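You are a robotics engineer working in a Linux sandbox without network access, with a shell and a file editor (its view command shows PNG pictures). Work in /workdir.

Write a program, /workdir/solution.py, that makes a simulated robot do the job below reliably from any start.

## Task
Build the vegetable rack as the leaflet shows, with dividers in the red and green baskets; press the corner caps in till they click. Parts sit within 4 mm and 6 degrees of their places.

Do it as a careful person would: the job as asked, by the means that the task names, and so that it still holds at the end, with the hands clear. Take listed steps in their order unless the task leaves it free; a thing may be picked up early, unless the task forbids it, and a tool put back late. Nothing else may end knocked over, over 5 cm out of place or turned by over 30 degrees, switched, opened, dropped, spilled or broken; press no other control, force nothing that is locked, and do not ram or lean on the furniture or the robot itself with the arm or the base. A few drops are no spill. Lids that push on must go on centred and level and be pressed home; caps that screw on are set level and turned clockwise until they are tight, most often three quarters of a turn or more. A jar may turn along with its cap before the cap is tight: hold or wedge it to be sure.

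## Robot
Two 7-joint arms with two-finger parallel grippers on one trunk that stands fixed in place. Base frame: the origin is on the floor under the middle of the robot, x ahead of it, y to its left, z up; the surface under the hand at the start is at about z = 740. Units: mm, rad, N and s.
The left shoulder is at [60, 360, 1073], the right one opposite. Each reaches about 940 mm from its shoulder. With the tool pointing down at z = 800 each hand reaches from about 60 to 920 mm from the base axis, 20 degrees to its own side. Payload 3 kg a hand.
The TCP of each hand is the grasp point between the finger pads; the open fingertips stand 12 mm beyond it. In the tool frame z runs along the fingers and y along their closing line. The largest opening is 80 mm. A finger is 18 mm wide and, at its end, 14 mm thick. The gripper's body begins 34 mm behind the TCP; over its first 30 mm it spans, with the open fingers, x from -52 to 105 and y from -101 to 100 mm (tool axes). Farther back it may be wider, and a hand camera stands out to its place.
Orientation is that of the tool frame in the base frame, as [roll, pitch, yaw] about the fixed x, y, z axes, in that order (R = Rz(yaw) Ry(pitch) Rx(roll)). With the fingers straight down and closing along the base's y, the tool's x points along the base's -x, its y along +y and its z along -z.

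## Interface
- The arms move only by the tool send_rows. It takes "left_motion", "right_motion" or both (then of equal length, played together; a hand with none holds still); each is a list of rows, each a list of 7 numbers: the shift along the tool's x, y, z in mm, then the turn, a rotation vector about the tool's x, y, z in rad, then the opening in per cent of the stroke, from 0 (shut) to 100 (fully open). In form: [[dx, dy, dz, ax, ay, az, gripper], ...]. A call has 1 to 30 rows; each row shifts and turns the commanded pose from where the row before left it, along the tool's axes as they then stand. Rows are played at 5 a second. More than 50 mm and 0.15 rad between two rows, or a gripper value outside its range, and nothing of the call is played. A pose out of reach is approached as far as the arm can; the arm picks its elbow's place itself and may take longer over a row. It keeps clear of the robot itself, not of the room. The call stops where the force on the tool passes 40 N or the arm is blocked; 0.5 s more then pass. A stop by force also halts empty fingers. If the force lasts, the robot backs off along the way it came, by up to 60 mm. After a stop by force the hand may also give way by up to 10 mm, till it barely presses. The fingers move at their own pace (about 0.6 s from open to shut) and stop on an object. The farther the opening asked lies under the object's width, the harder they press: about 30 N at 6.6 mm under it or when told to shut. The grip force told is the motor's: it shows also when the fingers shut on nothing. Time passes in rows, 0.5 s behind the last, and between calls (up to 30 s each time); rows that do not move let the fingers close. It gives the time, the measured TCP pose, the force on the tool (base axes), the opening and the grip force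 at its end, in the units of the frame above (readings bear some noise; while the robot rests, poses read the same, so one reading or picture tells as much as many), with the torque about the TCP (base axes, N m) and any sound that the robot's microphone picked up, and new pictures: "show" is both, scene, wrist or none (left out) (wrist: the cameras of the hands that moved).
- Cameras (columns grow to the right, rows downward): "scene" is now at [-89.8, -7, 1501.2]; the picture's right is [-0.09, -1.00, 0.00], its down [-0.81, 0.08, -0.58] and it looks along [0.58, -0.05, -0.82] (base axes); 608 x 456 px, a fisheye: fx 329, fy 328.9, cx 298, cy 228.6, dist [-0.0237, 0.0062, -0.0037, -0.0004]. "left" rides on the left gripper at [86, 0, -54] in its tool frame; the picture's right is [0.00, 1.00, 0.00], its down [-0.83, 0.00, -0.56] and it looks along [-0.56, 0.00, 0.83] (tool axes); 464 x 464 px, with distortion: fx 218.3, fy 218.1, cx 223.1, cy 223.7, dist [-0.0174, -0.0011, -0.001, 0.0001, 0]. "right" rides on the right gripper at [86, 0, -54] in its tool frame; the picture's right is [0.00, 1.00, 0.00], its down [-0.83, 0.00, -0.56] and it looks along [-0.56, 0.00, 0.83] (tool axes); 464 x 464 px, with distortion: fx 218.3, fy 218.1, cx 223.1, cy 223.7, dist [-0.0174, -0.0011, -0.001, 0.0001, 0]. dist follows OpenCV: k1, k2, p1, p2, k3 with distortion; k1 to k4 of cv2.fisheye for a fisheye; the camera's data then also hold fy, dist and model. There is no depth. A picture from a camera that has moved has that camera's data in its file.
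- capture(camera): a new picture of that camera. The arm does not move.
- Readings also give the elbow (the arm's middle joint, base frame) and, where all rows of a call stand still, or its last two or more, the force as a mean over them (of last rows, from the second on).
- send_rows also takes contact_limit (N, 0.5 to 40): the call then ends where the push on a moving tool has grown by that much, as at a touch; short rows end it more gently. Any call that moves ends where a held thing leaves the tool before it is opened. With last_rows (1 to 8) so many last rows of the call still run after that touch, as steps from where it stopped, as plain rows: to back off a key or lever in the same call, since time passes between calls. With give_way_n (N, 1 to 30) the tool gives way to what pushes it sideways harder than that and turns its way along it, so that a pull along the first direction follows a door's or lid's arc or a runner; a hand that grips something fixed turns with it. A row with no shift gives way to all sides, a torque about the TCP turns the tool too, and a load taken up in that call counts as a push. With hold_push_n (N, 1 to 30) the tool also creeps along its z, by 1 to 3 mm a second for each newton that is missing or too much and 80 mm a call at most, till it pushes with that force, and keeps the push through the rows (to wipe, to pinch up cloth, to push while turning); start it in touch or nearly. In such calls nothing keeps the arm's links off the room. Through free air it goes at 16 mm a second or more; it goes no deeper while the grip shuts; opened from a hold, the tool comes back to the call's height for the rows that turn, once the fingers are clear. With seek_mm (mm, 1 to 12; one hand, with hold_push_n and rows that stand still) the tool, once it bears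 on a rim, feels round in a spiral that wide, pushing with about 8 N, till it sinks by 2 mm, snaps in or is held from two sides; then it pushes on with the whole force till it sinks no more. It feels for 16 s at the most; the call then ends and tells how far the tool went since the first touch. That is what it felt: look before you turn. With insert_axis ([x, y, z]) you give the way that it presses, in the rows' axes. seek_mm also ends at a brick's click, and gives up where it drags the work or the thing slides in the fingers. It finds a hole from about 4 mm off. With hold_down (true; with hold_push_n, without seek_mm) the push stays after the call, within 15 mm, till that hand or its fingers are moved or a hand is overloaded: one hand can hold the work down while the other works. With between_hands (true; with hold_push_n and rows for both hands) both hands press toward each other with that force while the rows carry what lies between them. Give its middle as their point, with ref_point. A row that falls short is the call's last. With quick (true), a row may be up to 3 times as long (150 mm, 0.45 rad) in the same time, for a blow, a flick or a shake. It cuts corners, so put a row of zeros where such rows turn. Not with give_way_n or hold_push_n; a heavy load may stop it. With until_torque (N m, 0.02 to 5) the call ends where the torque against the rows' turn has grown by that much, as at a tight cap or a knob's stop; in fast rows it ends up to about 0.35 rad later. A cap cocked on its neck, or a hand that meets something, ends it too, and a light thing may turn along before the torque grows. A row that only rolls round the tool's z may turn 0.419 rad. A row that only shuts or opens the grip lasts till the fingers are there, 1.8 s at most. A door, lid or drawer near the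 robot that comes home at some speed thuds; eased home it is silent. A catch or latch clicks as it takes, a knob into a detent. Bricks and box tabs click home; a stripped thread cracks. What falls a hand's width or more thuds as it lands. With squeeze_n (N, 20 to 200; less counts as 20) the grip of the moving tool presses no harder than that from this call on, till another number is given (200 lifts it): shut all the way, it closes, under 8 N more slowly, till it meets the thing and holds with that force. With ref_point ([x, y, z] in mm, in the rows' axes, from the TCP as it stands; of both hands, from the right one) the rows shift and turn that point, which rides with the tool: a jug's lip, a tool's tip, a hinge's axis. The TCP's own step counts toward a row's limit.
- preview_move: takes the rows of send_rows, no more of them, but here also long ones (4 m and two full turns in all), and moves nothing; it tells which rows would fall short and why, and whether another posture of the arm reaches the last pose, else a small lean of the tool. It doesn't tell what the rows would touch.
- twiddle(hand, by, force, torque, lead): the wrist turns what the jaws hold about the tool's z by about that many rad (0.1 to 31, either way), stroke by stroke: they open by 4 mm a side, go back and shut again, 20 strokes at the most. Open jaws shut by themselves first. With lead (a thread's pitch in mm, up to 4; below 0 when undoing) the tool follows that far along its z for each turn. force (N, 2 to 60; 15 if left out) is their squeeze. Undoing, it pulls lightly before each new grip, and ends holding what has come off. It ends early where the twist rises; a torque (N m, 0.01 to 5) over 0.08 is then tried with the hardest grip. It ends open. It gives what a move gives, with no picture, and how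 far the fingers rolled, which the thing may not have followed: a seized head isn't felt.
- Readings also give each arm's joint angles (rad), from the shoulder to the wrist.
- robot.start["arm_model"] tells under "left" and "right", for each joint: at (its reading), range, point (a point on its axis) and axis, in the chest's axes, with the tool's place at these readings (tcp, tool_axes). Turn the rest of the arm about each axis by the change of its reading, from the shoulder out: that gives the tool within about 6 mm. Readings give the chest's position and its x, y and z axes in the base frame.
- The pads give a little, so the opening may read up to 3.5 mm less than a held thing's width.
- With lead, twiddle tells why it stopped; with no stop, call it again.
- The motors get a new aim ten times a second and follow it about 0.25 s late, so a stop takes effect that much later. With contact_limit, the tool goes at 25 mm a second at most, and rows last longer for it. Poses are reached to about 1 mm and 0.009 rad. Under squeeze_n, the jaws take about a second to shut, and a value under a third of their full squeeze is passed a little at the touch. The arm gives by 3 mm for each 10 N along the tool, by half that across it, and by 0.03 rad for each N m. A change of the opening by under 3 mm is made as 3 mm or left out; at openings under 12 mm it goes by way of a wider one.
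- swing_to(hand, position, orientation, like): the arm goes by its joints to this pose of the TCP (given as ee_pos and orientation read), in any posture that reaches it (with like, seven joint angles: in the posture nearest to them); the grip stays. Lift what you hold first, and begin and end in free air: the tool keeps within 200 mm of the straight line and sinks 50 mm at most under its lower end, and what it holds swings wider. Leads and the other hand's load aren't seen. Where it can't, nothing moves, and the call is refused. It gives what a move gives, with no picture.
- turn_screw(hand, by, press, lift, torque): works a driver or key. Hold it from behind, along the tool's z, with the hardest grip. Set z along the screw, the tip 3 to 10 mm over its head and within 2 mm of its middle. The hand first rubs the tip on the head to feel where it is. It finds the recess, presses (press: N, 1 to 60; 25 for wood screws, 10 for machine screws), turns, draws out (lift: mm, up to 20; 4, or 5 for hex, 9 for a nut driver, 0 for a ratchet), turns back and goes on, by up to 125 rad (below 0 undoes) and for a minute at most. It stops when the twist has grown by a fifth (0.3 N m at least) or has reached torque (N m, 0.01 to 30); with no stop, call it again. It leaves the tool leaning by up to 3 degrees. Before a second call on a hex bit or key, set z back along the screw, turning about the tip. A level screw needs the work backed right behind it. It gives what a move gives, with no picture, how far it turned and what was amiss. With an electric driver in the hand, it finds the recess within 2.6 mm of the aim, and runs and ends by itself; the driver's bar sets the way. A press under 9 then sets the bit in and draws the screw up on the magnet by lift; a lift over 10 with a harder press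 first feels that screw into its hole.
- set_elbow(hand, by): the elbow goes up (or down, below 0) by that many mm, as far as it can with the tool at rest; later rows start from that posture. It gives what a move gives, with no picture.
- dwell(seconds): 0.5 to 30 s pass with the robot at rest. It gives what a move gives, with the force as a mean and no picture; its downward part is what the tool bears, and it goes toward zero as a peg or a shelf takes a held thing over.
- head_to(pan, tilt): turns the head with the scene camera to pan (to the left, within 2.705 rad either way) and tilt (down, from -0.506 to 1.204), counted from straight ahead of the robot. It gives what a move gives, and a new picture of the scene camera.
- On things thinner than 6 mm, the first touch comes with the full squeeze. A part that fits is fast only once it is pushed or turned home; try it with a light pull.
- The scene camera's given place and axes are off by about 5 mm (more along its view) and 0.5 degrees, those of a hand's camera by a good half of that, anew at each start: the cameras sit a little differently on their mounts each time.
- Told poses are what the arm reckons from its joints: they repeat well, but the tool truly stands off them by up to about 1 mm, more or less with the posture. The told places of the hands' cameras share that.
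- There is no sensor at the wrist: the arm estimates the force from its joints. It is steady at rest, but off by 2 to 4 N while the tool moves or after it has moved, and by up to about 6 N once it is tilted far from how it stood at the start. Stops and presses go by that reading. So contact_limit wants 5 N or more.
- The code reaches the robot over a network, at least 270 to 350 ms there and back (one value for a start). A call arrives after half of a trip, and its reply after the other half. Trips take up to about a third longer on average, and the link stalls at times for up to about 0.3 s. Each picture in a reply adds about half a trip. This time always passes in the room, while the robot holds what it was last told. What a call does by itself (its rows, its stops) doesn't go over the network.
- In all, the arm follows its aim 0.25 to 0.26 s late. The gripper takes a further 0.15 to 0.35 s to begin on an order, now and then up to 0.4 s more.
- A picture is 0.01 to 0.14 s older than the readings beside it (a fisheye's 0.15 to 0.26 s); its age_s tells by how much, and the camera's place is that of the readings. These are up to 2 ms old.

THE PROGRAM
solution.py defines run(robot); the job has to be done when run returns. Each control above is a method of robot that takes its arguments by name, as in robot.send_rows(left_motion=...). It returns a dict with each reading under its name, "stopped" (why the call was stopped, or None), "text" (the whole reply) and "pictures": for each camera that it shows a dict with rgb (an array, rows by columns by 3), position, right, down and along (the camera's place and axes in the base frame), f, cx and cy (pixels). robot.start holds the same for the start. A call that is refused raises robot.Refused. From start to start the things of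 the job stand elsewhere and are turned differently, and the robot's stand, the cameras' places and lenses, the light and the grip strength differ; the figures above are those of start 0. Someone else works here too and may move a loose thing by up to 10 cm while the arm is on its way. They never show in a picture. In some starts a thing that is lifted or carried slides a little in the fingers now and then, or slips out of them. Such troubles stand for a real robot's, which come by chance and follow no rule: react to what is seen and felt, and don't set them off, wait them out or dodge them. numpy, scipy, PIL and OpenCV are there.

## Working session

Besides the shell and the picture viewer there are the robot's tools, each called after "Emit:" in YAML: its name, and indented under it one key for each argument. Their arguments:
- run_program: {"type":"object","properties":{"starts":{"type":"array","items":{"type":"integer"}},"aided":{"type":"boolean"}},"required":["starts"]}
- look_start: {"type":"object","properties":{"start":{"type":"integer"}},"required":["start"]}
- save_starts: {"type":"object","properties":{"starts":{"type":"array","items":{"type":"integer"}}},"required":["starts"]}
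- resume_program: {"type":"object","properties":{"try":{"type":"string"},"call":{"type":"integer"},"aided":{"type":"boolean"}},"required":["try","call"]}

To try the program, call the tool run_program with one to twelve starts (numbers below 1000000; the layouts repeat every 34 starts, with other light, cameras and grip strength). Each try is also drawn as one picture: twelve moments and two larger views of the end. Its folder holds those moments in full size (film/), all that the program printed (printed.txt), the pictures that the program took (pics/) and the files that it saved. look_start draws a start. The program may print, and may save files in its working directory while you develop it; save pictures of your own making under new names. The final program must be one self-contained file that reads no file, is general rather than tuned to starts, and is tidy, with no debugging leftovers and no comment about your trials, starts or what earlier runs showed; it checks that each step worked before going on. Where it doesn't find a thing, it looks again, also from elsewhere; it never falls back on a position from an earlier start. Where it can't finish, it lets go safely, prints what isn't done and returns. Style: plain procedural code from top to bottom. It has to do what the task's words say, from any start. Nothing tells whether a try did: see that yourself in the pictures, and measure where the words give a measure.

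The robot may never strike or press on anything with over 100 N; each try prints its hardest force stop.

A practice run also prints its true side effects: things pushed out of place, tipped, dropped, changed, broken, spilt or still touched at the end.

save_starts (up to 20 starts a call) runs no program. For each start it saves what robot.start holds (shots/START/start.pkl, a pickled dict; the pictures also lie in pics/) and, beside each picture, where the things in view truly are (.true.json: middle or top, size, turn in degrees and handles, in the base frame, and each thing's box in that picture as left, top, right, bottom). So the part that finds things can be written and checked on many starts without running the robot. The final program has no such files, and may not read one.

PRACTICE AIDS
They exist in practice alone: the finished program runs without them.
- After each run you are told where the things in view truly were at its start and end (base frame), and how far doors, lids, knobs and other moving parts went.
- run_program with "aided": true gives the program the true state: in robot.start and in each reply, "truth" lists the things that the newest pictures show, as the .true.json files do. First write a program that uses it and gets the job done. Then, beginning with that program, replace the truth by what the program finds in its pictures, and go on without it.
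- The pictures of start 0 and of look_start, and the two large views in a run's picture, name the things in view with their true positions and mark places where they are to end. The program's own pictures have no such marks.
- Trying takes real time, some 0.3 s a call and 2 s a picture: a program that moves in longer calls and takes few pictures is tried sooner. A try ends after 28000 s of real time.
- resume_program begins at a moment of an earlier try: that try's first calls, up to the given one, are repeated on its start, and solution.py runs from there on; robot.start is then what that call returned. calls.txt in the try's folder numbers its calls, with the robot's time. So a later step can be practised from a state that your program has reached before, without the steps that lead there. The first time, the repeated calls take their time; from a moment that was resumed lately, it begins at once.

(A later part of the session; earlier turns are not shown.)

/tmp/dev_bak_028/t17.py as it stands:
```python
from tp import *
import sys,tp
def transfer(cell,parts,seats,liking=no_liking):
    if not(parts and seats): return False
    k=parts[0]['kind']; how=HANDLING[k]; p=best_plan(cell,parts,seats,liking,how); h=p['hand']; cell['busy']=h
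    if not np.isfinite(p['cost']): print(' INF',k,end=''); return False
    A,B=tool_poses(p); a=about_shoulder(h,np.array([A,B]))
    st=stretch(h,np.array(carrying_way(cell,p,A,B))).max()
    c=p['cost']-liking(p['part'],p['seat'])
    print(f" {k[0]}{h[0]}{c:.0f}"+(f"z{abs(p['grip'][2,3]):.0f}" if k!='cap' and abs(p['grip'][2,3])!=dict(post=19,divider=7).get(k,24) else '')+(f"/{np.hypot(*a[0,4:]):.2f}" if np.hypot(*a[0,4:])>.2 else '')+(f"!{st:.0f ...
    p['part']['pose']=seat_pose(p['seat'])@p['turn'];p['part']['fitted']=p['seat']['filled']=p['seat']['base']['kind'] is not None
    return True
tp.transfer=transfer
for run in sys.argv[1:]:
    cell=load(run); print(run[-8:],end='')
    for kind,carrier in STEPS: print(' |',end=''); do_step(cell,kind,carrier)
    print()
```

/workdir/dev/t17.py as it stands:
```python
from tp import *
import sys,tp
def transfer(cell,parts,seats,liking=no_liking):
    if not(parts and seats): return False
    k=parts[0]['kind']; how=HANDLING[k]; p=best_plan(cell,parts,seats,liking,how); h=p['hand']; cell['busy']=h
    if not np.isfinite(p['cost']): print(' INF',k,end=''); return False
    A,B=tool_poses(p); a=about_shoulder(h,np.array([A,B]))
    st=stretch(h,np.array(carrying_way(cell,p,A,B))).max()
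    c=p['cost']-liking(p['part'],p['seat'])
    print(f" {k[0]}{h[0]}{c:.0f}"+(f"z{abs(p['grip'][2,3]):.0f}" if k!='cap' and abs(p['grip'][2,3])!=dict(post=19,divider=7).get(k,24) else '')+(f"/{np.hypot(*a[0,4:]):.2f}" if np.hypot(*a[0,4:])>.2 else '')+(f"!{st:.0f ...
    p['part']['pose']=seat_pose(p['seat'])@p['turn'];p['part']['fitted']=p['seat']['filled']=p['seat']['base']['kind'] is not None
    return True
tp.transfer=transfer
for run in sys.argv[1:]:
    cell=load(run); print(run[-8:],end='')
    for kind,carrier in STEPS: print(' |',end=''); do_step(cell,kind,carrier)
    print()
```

```bash
cd /workdir/dev; ls -la; wc -l *.py; cat b.sh; cat all17.sh; ls /workdir/runs | tail -15
```

```text
total 3904
drwxr-xr-x 4 agent agent    4096 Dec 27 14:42 .
drwxr-xr-x 9 agent agent    4096 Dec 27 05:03 ..
-rw-r--r-- 1 agent agent    8700 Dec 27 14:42 a_shapes.py
-rwxr-xr-x 1 agent agent     471 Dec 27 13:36 all17.sh
-rwxr-xr-x 1 agent agent     113 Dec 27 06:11 b.sh
-rw-r--r-- 1 agent agent   20341 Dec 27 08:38 b_vision.py
-rwxr-xr-x 1 agent agent     167 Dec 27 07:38 bd.sh
-rw-r--r-- 1 agent agent   11205 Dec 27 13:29 c_arms.py
-rw-r--r-- 1 agent agent    1436 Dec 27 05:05 cam.py
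-rw-r--r-- 1 agent agent    9942 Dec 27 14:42 d_survey.py
-rw-r--r-- 1 agent agent    1182 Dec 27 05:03 e1.py
-rw-r--r-- 1 agent agent    1242 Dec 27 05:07 e2.py
-rw-r--r-- 1 agent agent    2873 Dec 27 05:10 e3.py
-rw-r--r-- 1 agent agent     971 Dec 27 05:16 e4.py
-rw-r--r-- 1 agent agent    4899 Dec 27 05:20 e5.py
-rw-r--r-- 1 agent agent   10197 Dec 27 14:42 e_plan.py
-rw-r--r-- 1 agent agent     262 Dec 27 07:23 ed.py
-rw-r--r-- 1 agent agent   22937 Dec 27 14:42 f_job.py
-rw-r--r-- 1 agent agent     644 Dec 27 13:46 final.py
-rw-r--r-- 1 agent agent     860 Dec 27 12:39 fk.py
-rw-r--r-- 1 agent agent 3493980 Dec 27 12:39 fkdata.pkl
-rw-r--r-- 1 agent agent    1563 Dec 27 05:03 lib0.py
-rw-r--r-- 1 agent agent    2562 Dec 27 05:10 lib1.py
-rw-r--r-- 1 agent agent    3249 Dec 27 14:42 mc.py
-rwxr-xr-x 1 agent agent     107 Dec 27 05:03 mk.sh
-rw-r--r-- 1 agent agent     455 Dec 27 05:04 mont.py
-rw-r--r-- 1 agent agent    2125 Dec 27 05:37 mounts.pkl
-rwxr-xr-x 1 agent agent     292 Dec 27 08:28 nl.sh
-rw-r--r-- 1 agent agent     200 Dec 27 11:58 o1.txt
-rw-r--r-- 1 agent agent     264 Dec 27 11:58 o2.txt
drwxr-xr-x 2 agent agent    4096 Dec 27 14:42 old
drwxr-xr-x 2 agent agent    4096 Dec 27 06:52 old1
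-rw-r--r-- 1 agent agent     779 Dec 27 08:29 slips.py
-rw-r--r-- 1 agent agent    1341 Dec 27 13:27 sm.py
-rw-r--r-- 1 agent agent     477 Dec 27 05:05 t1.py
-rw-r--r-- 1 agent agent    1177 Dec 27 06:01 t10.py
-rw-r--r-- 1 agent agent     469 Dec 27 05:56 t11.py
-rw-r--r-- 1 agent agent    1385 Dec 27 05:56 t12.py
-rw-r--r-- 1 agent agent     934 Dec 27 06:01 t13.py
-rw-r--r-- 1 agent agent     618 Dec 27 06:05 t14.py
-rw-r--r-- 1 agent agent    1578 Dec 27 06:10 t15.py
-rw-r--r-- 1 agent agent     654 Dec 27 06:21 t16.py
-rw-r--r-- 1 agent agent    1043 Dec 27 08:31 t17.py
-rw-r--r-- 1 agent agent     732 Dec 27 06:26 t18.py
-rw-r--r-- 1 agent agent     736 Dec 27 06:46 t19.py
-rw-r--r-- 1 agent agent    3986 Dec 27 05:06 t2.py
-rw-r--r-- 1 agent agent     559 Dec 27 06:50 t20.py
-rw-r--r-- 1 agent agent    1110 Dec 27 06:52 t21.py
-rw-r--r-- 1 agent agent     406 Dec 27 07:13 t22.py
-rw-r--r-- 1 agent agent    1112 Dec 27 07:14 t23.py
-rw-r--r-- 1 agent agent    1129 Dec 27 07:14 t24.py
-rw-r--r-- 1 agent agent     708 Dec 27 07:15 t25.py
-rw-r--r-- 1 agent agent     577 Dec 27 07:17 t26.py
-rw-r--r-- 1 agent agent    1813 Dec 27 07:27 t27.py
-rw-r--r-- 1 agent agent     675 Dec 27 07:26 t28.py
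-rw-r--r-- 1 agent agent     539 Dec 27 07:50 t29.py
-rw-r--r-- 1 agent agent    1900 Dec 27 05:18 t3.py
-rw-r--r-- 1 agent agent     347 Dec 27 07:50 t30.py
-rw-r--r-- 1 agent agent     747 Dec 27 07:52 t31.py
-rw-r--r-- 1 agent agent     778 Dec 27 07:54 t32.py
-rw-r--r-- 1 agent agent     302 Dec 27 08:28 t33.py
-rw-r--r-- 1 agent agent     415 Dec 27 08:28 t34.py
-rw-r--r-- 1 agent agent     829 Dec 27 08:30 t35.py
-rw-r--r-- 1 agent agent    1284 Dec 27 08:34 t36.py
-rw-r--r-- 1 agent agent     894 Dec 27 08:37 t37.py
-rw-r--r-- 1 agent agent     563 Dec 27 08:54 t38.py
-rw-r--r-- 1 agent agent     549 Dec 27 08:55 t39.py
-rw-r--r-- 1 agent agent     980 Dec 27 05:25 t4.py
-rw-r--r-- 1 agent agent     735 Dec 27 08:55 t40.py
-rw-r--r-- 1 agent agent    1086 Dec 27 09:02 t41.py
-rw-r--r-- 1 agent agent    2731 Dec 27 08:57 t42.py
-rw-r--r-- 1 agent agent     596 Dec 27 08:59 t43.py
-rw-r--r-- 1 agent agent     406 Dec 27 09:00 t44.py
-rw-r--r-- 1 agent agent     444 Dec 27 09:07 t45.py
-rw-r--r-- 1 agent agent     801 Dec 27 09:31 t46.py
-rw-r--r-- 1 agent agent    1893 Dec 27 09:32 t47.py
-rw-r--r-- 1 agent agent     676 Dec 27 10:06 t48.py
-rw-r--r-- 1 agent agent     601 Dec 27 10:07 t49.py
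-rw-r--r-- 1 agent agent     676 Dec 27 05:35 t5.py
-rw-r--r-- 1 agent agent    1899 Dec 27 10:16 t50.py
-rw-r--r-- 1 agent agent     495 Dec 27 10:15 t51.py
-rw-r--r-- 1 agent agent     863 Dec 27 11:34 t52.py
-rw-r--r-- 1 agent agent    1378 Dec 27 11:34 t53.py
-rw-r--r-- 1 agent agent    1107 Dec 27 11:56 t54.py
-rw-r--r-- 1 agent agent     602 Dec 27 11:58 t55.py
-rw-r--r-- 1 agent agent    1211 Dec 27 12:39 t56.py
-rw-r--r-- 1 agent agent    1919 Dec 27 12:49 t57.py
-rw-r--r-- 1 agent agent     461 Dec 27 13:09 t58.py
-rw-r--r-- 1 agent agent     685 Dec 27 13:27 t59.py
-rw-r--r-- 1 agent agent     496 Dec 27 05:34 t6.py
-rw-r--r-- 1 agent agent     981 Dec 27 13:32 t60.py
-rw-r--r-- 1 agent agent     822 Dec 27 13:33 t61.py
-rw-r--r-- 1 agent agent    2169 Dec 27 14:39 t62.py
-rw-r--r-- 1 agent agent    1077 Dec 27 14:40 t63.py
-rw-r--r-- 1 agent agent    1121 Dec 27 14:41 t64.py
-rw-r--r-- 1 agent agent     383 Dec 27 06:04 t7.py
-rw-r--r-- 1 agent agent    1679 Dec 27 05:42 t8.py
-rw-r--r-- 1 agent agent    1447 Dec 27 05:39 t9.py
-rw-r--r-- 1 agent agent    2630 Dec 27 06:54 tl.py
-rw-r--r-- 1 agent agent    1882 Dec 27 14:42 tp.py
-rw-r--r-- 1 agent agent    1194 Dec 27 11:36 y_drop.py
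-rw-r--r-- 1 agent agent    1887 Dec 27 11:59 y_res.py
-rw-r--r-- 1 agent agent     514 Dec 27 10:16 y_seek.py
-rw-r--r-- 1 agent agent     253 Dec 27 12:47 y_tmp.py
-rw-r--r-- 1 agent agent    2039 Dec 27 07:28 z_debug.py
   221 a_shapes.py
   370 b_vision.py
   260 c_arms.py
    25 cam.py
   199 d_survey.py
    25 e1.py
    25 e2.py
    56 e3.py
    16 e4.py
    87 e5.py
   182 e_plan.py
     4 ed.py
   474 f_job.py
    11 final.py
    13 fk.py
    33 lib0.py
    49 lib1.py
    46 mc.py
    10 mont.py
    16 slips.py
    19 sm.py
    12 t1.py
    19 t10.py
    11 t11.py
    21 t12.py
    16 t13.py
    13 t14.py
    22 t15.py
    12 t16.py
    17 t17.py
    10 t18.py
    12 t19.py
    64 t2.py
    11 t20.py
    16 t21.py
     8 t22.py
    14 t23.py
    15 t24.py
    11 t25.py
     9 t26.py
    22 t27.py
    12 t28.py
     8 t29.py
    31 t3.py
     6 t30.py
    15 t31.py
    13 t32.py
     8 t33.py
     9 t34.py
    18 t35.py
    20 t36.py
     8 t37.py
    12 t38.py
    13 t39.py
    14 t4.py
    13 t40.py
    17 t41.py
    47 t42.py
    11 t43.py
     7 t44.py
     7 t45.py
    13 t46.py
    32 t47.py
     7 t48.py
     8 t49.py
    12 t5.py
    29 t50.py
     8 t51.py
    17 t52.py
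    20 t53.py
    15 t54.py
    12 t55.py
    21 t56.py
    25 t57.py
     6 t58.py
    14 t59.py
     9 t6.py
    15 t60.py
    18 t61.py
    37 t62.py
    16 t63.py
    20 t64.py
     9 t7.py
    24 t8.py
    26 t9.py
    47 tl.py
    29 tp.py
    26 y_drop.py
    32 y_res.py
    13 y_seek.py
     5 y_tmp.py
    36 z_debug.py
  3366 total
#!/bin/bash
cd /workdir/dev; ./mk.sh a_shapes.py b_vision.py c_arms.py d_survey.py e_plan.py f_job.py z_debug.py
#!/bin/bash
# offline plans for the latest survey of each layout
cd /workdir/dev
python3 - <<'P' > /tmp/runs17.txt
import glob,os
L={}
for r in sorted(glob.glob('../runs/*')):
    if os.path.exists(r+'/survey.pkl'): L[int(r.split('start')[1])%34]=r
for k in sorted(L): print(L[k])
P
cat /tmp/runs17.txt | xargs -P 2 -n 1 sh -c 'echo "$(( $(echo $0 | sed s/.*start//) % 34 )) $(python3 t17.py $0 2>&1 | tr "\n" " " | cut -c1-200)"' > /tmp/out17.txt
sort -n /tmp/out17.txt
038_start241
038_start254
038_start258
039_start272
039_start273
039_start274
039_start276
039_start277
039_start278
039_start279
039_start280
039_start281
039_start283
039_start284
039_start304
```

```bash
cd /workdir/dev; cat a_shapes.py c_arms.py
```

```text
"""Build the vegetable rack: dividers, posts, baskets and caps in the leaflet's order.

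Poses are 4x4 matrices in the base frame (mm, rad). Every part is found by matching a
model of its edges to the pictures, and looked at again before it is gripped, while it
is held over its place, and after it has been let go.
"""
import contextlib
import functools
import itertools
import re

import cv2
import numpy as np
from scipy.ndimage import maximum_filter1d
from scipy.optimize import least_squares
from scipy.spatial.transform import Rotation

# ---------------------------------------------------------------- the kit's measures

TABLE = 740.0
BOARD = 752.0
HOLDER_TOP = 772.0
RING_TOP = 767.5
CAP_RING_OFFSET = 75.0
RED_RIM = 810.0
RACK_TOP = 1047.0
BASKET_HEIGHT = 50.0
BASKET_FLOOR = 46.0
WALL = (111.2, 66.2)
SOCKETS = [(sx * 103.0, sy * 58.0) for sx in (-1, 1) for sy in (-1, 1)]
SLOTS = (-36.3, 36.3)
POST_BODY = 60.0
DIVIDER_HALF = (63.5, 2.0, 28.0)
POST_PROFILE = [(0, -48), (5, -48), (7.4, -44), (7.4, -30), (11, -30),
                (11, 30), (7.4, 30), (7.4, 44), (5, 48), (0, 48)]
CAP_PROFILE = [(0, -12), (4.8, -12), (7, -8.5), (7, 0), (12.5, 0), (12.5, 10), (9.7, 15), (0, 15)]
BASKETS = ("red", "yellow", "green")
KIT = dict(red=1, yellow=1, green=1, divider=4, post=8, cap=4)
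NAMES = {kind: kind + " basket" * (kind in BASKETS) for kind in KIT}

X, Y, Z = np.eye(3)


# ---------------------------------------------------------------- poses

def pose(position=(0, 0, 0), turn=(0, 0, 0)):
    T = np.eye(4)
    T[:3, :3] = Rotation.from_rotvec(np.array(turn, float)).as_matrix()
    T[:3, 3] = position
    return T


def inverse(T):
    out = np.eye(4)
    out[:3, :3] = T[:3, :3].T
    out[:3, 3] = -T[:3, 3] @ T[:3, :3]
    return out


def apply(T, points):
    return np.asarray(points, float) @ T[:3, :3].T + T[:3, 3]


def shifted(T, by):
    return pose(by) @ T


def turn_of(T):
    return Rotation.from_matrix(T[:3, :3]).as_rotvec()


def unit(v):
    return v / np.maximum(np.linalg.norm(v, axis=-1, keepdims=True), 1e-9)


def across(v, axis):
    """The direction of v's part at right angles to the axis."""
    return unit(v - (v * axis).sum(-1, keepdims=True) * axis)


def distance(A, B):
    return np.linalg.norm(A[:3, 3] - B[:3, 3])


def heading(T):
    return np.arctan2(T[1, 0], T[0, 0])


def grid(*axes):
    return np.array(list(itertools.product(*axes)), float)


def span(reach, step):
    count = int(round(reach / step))
    return np.arange(-count, count + 1) * step


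def box(x0, x1, y0, y1, z0, z1):
    return np.sort(np.array([[x0, y0, z0], [x1, y1, z1]], float), axis=0)


def box_points(corners, step, faces=1):
    """Points on the faces of a box; with faces=2, on its edges."""
    points = grid(*[np.linspace(a, b, int((b - a) / step) + 2) for a, b in corners.T])
    return points[np.isclose(points[:, None], corners).sum(axis=(1, 2)) >= faces]


def box_cloud(solid, face_step, edge_step):
    return np.vstack([box_points(solid, face_step), box_points(solid, edge_step, faces=2)])


# ---------------------------------------------------------------- shapes
# An edge sample is (point, normal of one face, normal of the other, is it on the outline).
# It shows where just one of its faces looks at the camera; a crease always shows.

def crease(point, face, outward):
    return point, face + 0.01 * outward, -face + 0.01 * outward, False


def lathe_edges(profile, centre=(0, 0, 0), facets=32, step=6.0):
    profile = np.array(profile, float)
    runs = np.diff(profile, axis=0)
    slopes = unit(runs[:, ::-1] * [1, -1])
    edges = []
    for angle in np.arange(facets) * 2 * np.pi / facets:
        out, left, right = [np.array([np.cos(angle + d), np.sin(angle + d), 0])
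                            for d in (0, np.pi / facets, -np.pi / facets)]
        for k, (run, (nr, nz)) in enumerate(zip(runs, slopes)):
            count = int(np.ceil(abs(run[1]) / step))
            for r, z in profile[k] + run * (np.arange(count)[:, None] + 0.5) / max(count, 1):
                edges.append((centre + r * out + z * Z, nr * left + nz * Z, nr * right + nz * Z, True))
            if k and runs[k - 1, 0] * run[1] > runs[k - 1, 1] * run[0]:
                (r, z), (pr, pz) = profile[k], slopes[k - 1]
                edges.append((centre + r * out + z * Z, pr * out + pz * Z, nr * out + nz * Z, True))
    return edges


def circle_creases(radius, centre, inward=False, count=24):
    outs = [np.array([np.cos(a), np.sin(a), 0]) for a in np.arange(count) * 2 * np.pi / count]
    return [crease(centre + radius * out, Z, -out if inward else out) for out in outs]


def make_shape(edges, boxes, cloud):
    points, first, second, outline = (np.array(column) for column in zip(*edges))
    return dict(points=points, first=first, second=second, outline=outline, boxes=np.array(boxes),
                cloud=np.unique(np.round(cloud), axis=0), radius=np.linalg.norm(points, axis=1).max())


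def lathe_shape(profile, creases=()):
    boxes = [box(-0.7 * r0, 0.7 * r0, -0.7 * r0, 0.7 * r0, z0, z1)
             for (r0, z0), (r1, z1) in zip(profile, profile[1:]) if r0 == r1]
    cloud = [edge[0] for edge in lathe_edges(profile, facets=12, step=8.0)]
    return make_shape(lathe_edges(profile) + list(creases), boxes, cloud)


def divider_shape():
    half = np.array(DIVIDER_HALF)
    edges = []
    for along, a, b in ((0, 1, 2), (2, 0, 1), (1, 2, 0)):
        stations = span(half[along] - 4, 5.0) if along != 1 else span(0.8, 0.4)
        for sa, sb, s in grid((-1, 1), (-1, 1), stations):
            na, nb = sa * np.eye(3)[a], sb * np.eye(3)[b]
            point = s * np.eye(3)[along] + (half[a] - 0.1) * na + (half[b] - 0.1) * nb
            edges.append((point, na, nb, True))
            if along == 1:
                edges += [crease(point, na, nb)] * 2
    solid = np.array([-half, half])
    return make_shape(edges, [solid * [0.99, 0.8, 0.98]], box_cloud(solid, 8.0, 3.0))


def basket_shape():
    """The origin is in the middle of the rim, x runs along the long walls."""
    low = -BASKET_HEIGHT
    edges, boxes = [], [box(-110, 110, -65, 65, low + 0.5, -BASKET_FLOOR - 0.5)]
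    for x, y in SOCKETS:
        centre = np.array([x, y, 0])
        tube = lathe_edges([(0, low), (12, low), (12, 0), (0, 0)], centre, step=12.0)
        edges += [edge for edge in tube if ((edge[0] - centre)[:2] * np.sign([x, y])).max() > 9]
        edges += circle_creases(8.9, centre, inward=True) + circle_creases(11.9, centre)
        boxes.append(box(x - 8.4, x + 8.4, y - 8.4, y + 8.4, low + 0.5, -1))
    for s in (-1, 1):
        for out, along, middle, reach in ((s * X, Y, WALL[0], 42), (s * Y, X, WALL[1], 84)):
            for station in span(reach, 7.0):
                top = middle * out + station * along
                edges += [(top + 1.7 * out, Z, out, True), (top + 1.7 * out + low * Z, -Z, out, True),
                          crease(top + 1.7 * out, Z, out), crease(top - 1.7 * out, Z, -out)]
            ends = [(middle + d) * out + d * (reach + 6) * along for d in (-1, 1)]
            boxes.append(np.sort([ends[0] + (low + 0.5) * Z, ends[1] - Z], axis=0))
    for i, j in grid(range(-7, 8), range(-3, 4)):
        for side in (X, -X, Y, -Y):
            edges.append((np.array([12 * i, 12.57 * j, -BASKET_FLOOR]) + side * [2.9, 3.1, 0], Z, -side, False))
    cloud = [box_cloud(solid, 10.0, 4.0) for solid in boxes] + [[edge[0] for edge in edges if not edge[3]]]
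    return make_shape(edges, boxes, np.vstack(cloud))


SHAPES = dict.fromkeys(BASKETS, basket_shape())
SHAPES["post"] = lathe_shape(POST_PROFILE, circle_creases(11, 30 * Z))
SHAPES["cap"] = lathe_shape(CAP_PROFILE, circle_creases(9.7, 15 * Z, count=40))
SHAPES["divider"] = divider_shape()


def finger_boxes(width):
    gap = width / 2
    tiers = ((9, 0, 14, -8, 12), (10, 8, 22, -20, -8), (11, 13, 29, -34, -20))
    return [box(-half, half, s * (gap + inner), s * (gap + outer), z0, z1)
            for half, inner, outer, z0, z1 in tiers for s in (-1, 1)]


def finger_cloud(width):
    return np.vstack([box_points(solid, 4.0) for solid in finger_boxes(width)])


# The top of each kind's holder, in the frame of a part that stands in it.
DISC = np.array([point for point in grid(span(11, 1), span(11, 1), [0]) if np.linalg.norm(point) < 11.5])
HOLDERS = dict(post=DISC - 32.5 * Z, cap=DISC - 2 * Z, divider=box_points(box(-67, 67, -6, 6, -8, -8), 2.0))
HAND_BOXES = [box(-18, 18, -101, 101, -100, -34), box(-24, 24, -101, 101, -100, -44),
              box(-53, 70, -18, 18, -95, -62), box(-53, -24, -18, 18, -90, -44),
              box(68, 106, -18, 18, -85, -46), box(-45, 45, -45, 45, -290, -80),
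              box(-75, 45, -75, 75, -155, -105)]



# ---------------------------------------------------------------- the arms' geometry

SIDES = dict(left=1, right=-1)
DOWN = pose(turn=np.pi * Y)
EASY_STRETCH = 700.0
PARKED = [-0.85, -0.45, 0, 2.33, 0, 1.27, -0.35]
HAND_CLOUD = np.vstack([box_cloud(solid, 14.0, 5.0 if solid[1, 2] > -70 else 14.0) for solid in HAND_BOXES])
TOOL_CLOUD = np.vstack([HAND_CLOUD, finger_cloud(50)])


def shoulder(hand):
    return np.array([60.0, SIDES[hand] * 360.0, 1073.0])


def hanging(position, yaw=0.0, lean=0.0):
    """A pose with the fingers pointing down, or leaning towards the camera's side."""
    return pose(position, yaw * Z) @ pose(turn=lean * Y) @ DOWN


def wrist_centres(hand, poses):
    axis = poses[:, :3, 2]
    flange = poses[:, :3, 3] - 207 * axis
    return flange + 88 * across(shoulder(hand) - flange, axis)


def stretch(hand, poses):
    return np.linalg.norm(wrist_centres(hand, poses) - shoulder(hand), axis=1)


def forearm_points(hand, poses):
    """Points in the forearm and in the housing on the wrist's inner side, for an elbow that is more or less up."""
    axis, length, points = poses[:, :3, 2], stretch(hand, poses)[:, None], []
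    back = (shoulder(hand) - wrist_centres(hand, poses)) / length
    bend = np.arccos(np.clip((length ** 2 + 393 ** 2 - 327 ** 2) / (2 * 393 * length), -1, 1))
    for swivel in (-0.2, 0.1, 0.4):
        up = across(Z + swivel * SIDES[hand] * np.cross(back, Z), back)
        along = np.cos(bend) * back + np.sin(bend) * up
        out = across(along, axis)
        wrists = poses[:, :3, 3] - 207 * axis + 88 * out
        points += [wrists + gone * along for gone in range(0, 300, 60)]
        points.append(wrists + 75 * SIDES[hand] * np.cross(out, axis))
    return np.stack(points, axis=1)


def about_shoulder(hand, poses):
    """Poses as radius, bearing, height, the last joint's roll and the tool's lean (two numbers)."""
    x, y, _ = (poses[:, :3, 3] - shoulder(hand)).T
    bearing = np.arctan2(y, x)
    turns = Rotation.from_rotvec(-bearing[:, None] * Z) * Rotation.from_matrix(poses[:, :3, :3])
    axis = turns.apply(Z)
    lean = unit(np.cross(-Z, axis)) * np.arccos(np.clip(-axis[:, 2:], -1, 1))
    ahead = (Rotation.from_rotvec(-lean) * turns).apply(-X)
    roll = (SIDES[hand] * np.arctan2(ahead[:, 1], ahead[:, 0]) + 3.93) % (2 * np.pi) - 3.93
    return np.column_stack([np.hypot(x, y), bearing, poses[:, 2, 3], roll, lean[:, :2]])


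def arc(hand, start, goal, widest):
    """Poses from start to goal round the shoulder, within a radius, rolling the way that the last joint can."""
    a, b = about_shoulder(hand, np.array([start, goal]))
    corners = [a, np.append(min(a[0], widest), a[1:]), np.append(min(b[0], widest), b[1:]), b]
    stations = [a]
    for a, b in zip(corners, corners[1:]):
        length = np.linalg.norm((b - a) * [1, max(a[0], b[0]), 1, 280, 280, 280])
        stations += list(np.linspace(a, b, int(np.ceil(length / 38)) + 1)[1:])
    return np.array([pose(shoulder(hand) * [1, 1, 0], bearing * Z) @ pose([radius, 0, z], [*lean, 0])
                     @ hanging([0, 0, 0], SIDES[hand] * roll) for radius, bearing, z, roll, *lean in stations])


def within_reach(hand, T, pivot):
    """T, leaned about the pivot just enough to be easy for the arm."""
    axis = unit(np.cross(Z, T[:3, 3] - shoulder(hand)))
    poses = np.array([pose(pivot, lean * axis) @ shifted(T, -np.array(pivot))
                      for lean in sorted(span(0.7, 0.05), key=abs)])
    return poses[np.maximum(abs(stretch(hand, poses) - 475), 205).argmin()]


# ---------------------------------------------------------------- keeping clear

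MAP_CORNER, MAP_SIZE, MAP_CELL = np.array([0, -800]), (600, 800), 2.0


def map_cells(points):
    cells = np.round((points[..., :2] - MAP_CORNER) / MAP_CELL).astype(int)
    return tuple(np.moveaxis(np.clip(cells, 0, np.array(MAP_SIZE) - 1), -1, 0))


def add_to_map(heights, points):
    np.maximum.at(heights, map_cells(points), points[:, 2])


def rims(cell):
    """The heights of the rack's baskets so far."""
    return [part["pose"][2, 3] for part in cell["parts"] if part["fitted"] and part["kind"] in BASKETS]


def relief(cell, skip=None):
    """A map of how high the things on the table stand, and a hand that waits to pass something on."""
    heights = cell["fixtures"].copy()
    if cell["waiting"]:
        cloud = np.vstack([HAND_CLOUD, finger_cloud(jaw_width(cell, cell["waiting"]))])
        add_to_map(heights, apply(tool_pose(cell, cell["waiting"]), cloud))
    for part in cell["parts"]:
        if part is not skip:
            add_to_map(heights, apply(part["pose"], SHAPES[part["kind"]]["cloud"]))
    return heights


def backdrop(view, centre):
    """A map of the pale things that rise behind the board: the leaflet and the wall."""
    points = np.column_stack([grid(*map(range, MAP_SIZE)) * MAP_CELL + MAP_CORNER, np.full(np.prod(MAP_SIZE), TABLE)])
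    paleness = sample(layers(view, "post")[0], project(view, points))
    usual = np.median(paleness[np.linalg.norm(points[:, :2] - centre[:2], axis=1) < 300])
    pale = ((paleness > usual + 1.6) & (points[:, 0] > centre[0] + 80)).reshape(MAP_SIZE).astype(np.uint8)
    pale = cv2.morphologyEx(pale, cv2.MORPH_OPEN, np.ones((5, 5)))
    pale = np.maximum.accumulate(cv2.morphologyEx(pale, cv2.MORPH_CLOSE, np.ones((35, 35))), axis=0)
    return np.float32(pale * np.minimum(TABLE + 30 + 4 * MAP_CELL * np.cumsum(pale, axis=0), 1020))


def padded(heights, margin):
    """The map with everything on it grown by the margin."""
    cells = max(round(margin / MAP_CELL), 1)
    square = np.ones((2 * int(0.42 * cells) + 1,) * 2)
    diamond = cv2.getStructuringElement(cv2.MORPH_CROSS, (3, 3))
    return cv2.dilate(cv2.dilate(heights, square), diamond, iterations=cells - int(0.42 * cells)) + margin


def rise_needed(heights, points):
    """How far each set of points has to rise to lie above the map."""
    return (heights[map_cells(points)] - points[..., 2]).max(1)


def carried(poses, cloud):
    return cloud @ poses[:, :3, :3].transpose(0, 2, 1) + poses[:, None, :3, 3]


def obstacles(cell, load=None):
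    """The maps that the hand and the forearm keep above on their way."""
    heights = np.maximum(relief(cell, load), RED_RIM) + cell["allowance"]
    return padded(heights, 22), padded(heights, 85)


def rise_to_clear(maps, hand, poses, cloud=TOOL_CLOUD):
    return np.maximum(rise_needed(maps[0], carried(poses, cloud)), rise_needed(maps[1], forearm_points(hand, poses)))


def route(cell, hand, start, goal, load=None, held=None):
    """Poses from start to goal that keep the arm, and a load at its pose in the hand, above everything."""
    maps, ways = obstacles(cell, load), []
    cloud = np.vstack([TOOL_CLOUD, apply(held, SHAPES[load["kind"]]["cloud"])]) if load else TOOL_CLOUD
    for widest in (2000, 760, 720, 680, 640, 600):
        poses = arc(hand, start, goal, widest)
        needed = poses[:, 2, 3] + rise_to_clear(maps, hand, poses, cloud)
        ridge = np.minimum(np.maximum.accumulate(needed), np.maximum.accumulate(needed[::-1])[::-1])
        poses[:, 2, 3] = np.maximum(poses[:, 2, 3], maximum_filter1d(ridge, 3))
        ways.append((stretch(hand, poses).max(), poses))
        if ways[-1][0] < EASY_STRETCH:
            break
    return [start, *min(ways, key=lambda way: round(way[0] / 3))[1], goal]


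# ---------------------------------------------------------------- moving and looking

class Hitch(Exception):
    """A step went wrong in a way that calls for a fresh look and another try."""


class Failure(Exception):
    """The job can't be finished."""


def tool_pose(cell, hand):
    T = pose(cell["reading"][hand + "_ee_pos"])
    T[:3, :3] = Rotation.from_euler("xyz", cell["reading"][hand + "_orientation"]).as_matrix()
    return T


def jaw_width(cell, hand):
    return cell["reading"][hand + "_gripper_width"]


def rows_through(poses, opening, step=45.0, turn=0.145):
    rows = []
    for change in (inverse(A) @ B for A, B in zip(poses, poses[1:])):
        shift, spin = change[:3, 3], turn_of(change)
        count = int(np.ceil(max(np.linalg.norm(shift) / step, np.linalg.norm(spin) / turn) - 1e-3))
        rows += [[*Rotation.from_rotvec(-spin * k / count).apply(shift / count), *spin / count, opening / 0.8]
                 for k in range(count)]
    return np.array(rows).tolist()


def play(cell, hand, rows, **options):
    """Play the rows. Returns whether they ended at a touch; anything else that stops them is a hitch."""
    for first in range(0, len(rows), 30):
        reading = cell["robot"].send_rows(**{hand + "_motion": rows[first:first + 30]}, show="none", **options)
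        cell["reading"] = reading
        cell["clicks"] += len(re.findall("heard.*(snap|click)", reading["text"]))
        if "as much as was asked" in (reading["stopped"] or ""):
            return True
        if reading["stopped"] or "out of reach" in reading["text"]:
            raise Hitch(f"the {hand} arm stopped: {reading['stopped'] or 'out of reach'}")
    return False


def follow(cell, hand, poses, step=45.0, **options):
    return play(cell, hand, rows_through([tool_pose(cell, hand), *poses], cell["opening"][hand], step), **options)


def lift(cell, hand, by, step=45.0, **options):
    return follow(cell, hand, [shifted(tool_pose(cell, hand), by * Z)], step, **options)


def set_jaws(cell, hand, opening):
    if opening != cell["opening"][hand]:
        cell["opening"][hand] = opening
        play(cell, hand, [[0, 0, 0, 0, 0, 0, opening / 0.8]])


def travel(cell, hand, goal):
    follow(cell, hand, route(cell, hand, tool_pose(cell, hand), goal))


def other_hand(hand):
    return "left" if hand == "right" else "right"


def park(cell, hand):
    """Take the arm to its side of the table, and straighten out its posture there."""
    spot = hanging([330, SIDES[hand] * 670, 1150], SIDES[hand] * 0.5)
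    if distance(spot, tool_pose(cell, hand)) > 20:
        travel(cell, hand, spot)
    if np.abs(np.subtract(cell["reading"][hand + "_joint angles"], PARKED)[:3]).max() > 0.9:
        angles = Rotation.from_matrix(spot[:3, :3]).as_euler("xyz")
        with contextlib.suppress(cell["robot"].Refused):
            cell["reading"] = cell["robot"].swing_to(
                hand=hand, position=spot[:3, 3].tolist(), orientation=angles.tolist(), like=PARKED)


def make_room(cell, hand):
    """Get the other arm out of this one's way."""
    if not cell["waiting"]:
        park(cell, other_hand(hand))


def look(cell, camera):
    picture = cell["robot"].capture(camera=camera)["pictures"][camera]
    if camera == "scene":
        return make_view(picture)
    return make_view(picture, cell["mounts"][camera], tool_pose(cell, camera), jaw_width(cell, camera), max(rims(cell)))


def look_from(cell, hand, T, target):
    """Go to the pose, or as near as is safe and easy while still facing the target, and take a picture."""
    make_room(cell, hand)
    cell["opening"][hand], start = 80, tool_pose(cell, hand)
    for _ in range(3):
        way = route(cell, hand, start, within_reach(hand, T, target))
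        T = shifted(T, (way[-2] - way[-1])[:3, 3])
    follow(cell, hand, way[:-1])
    return look(cell, hand)
```

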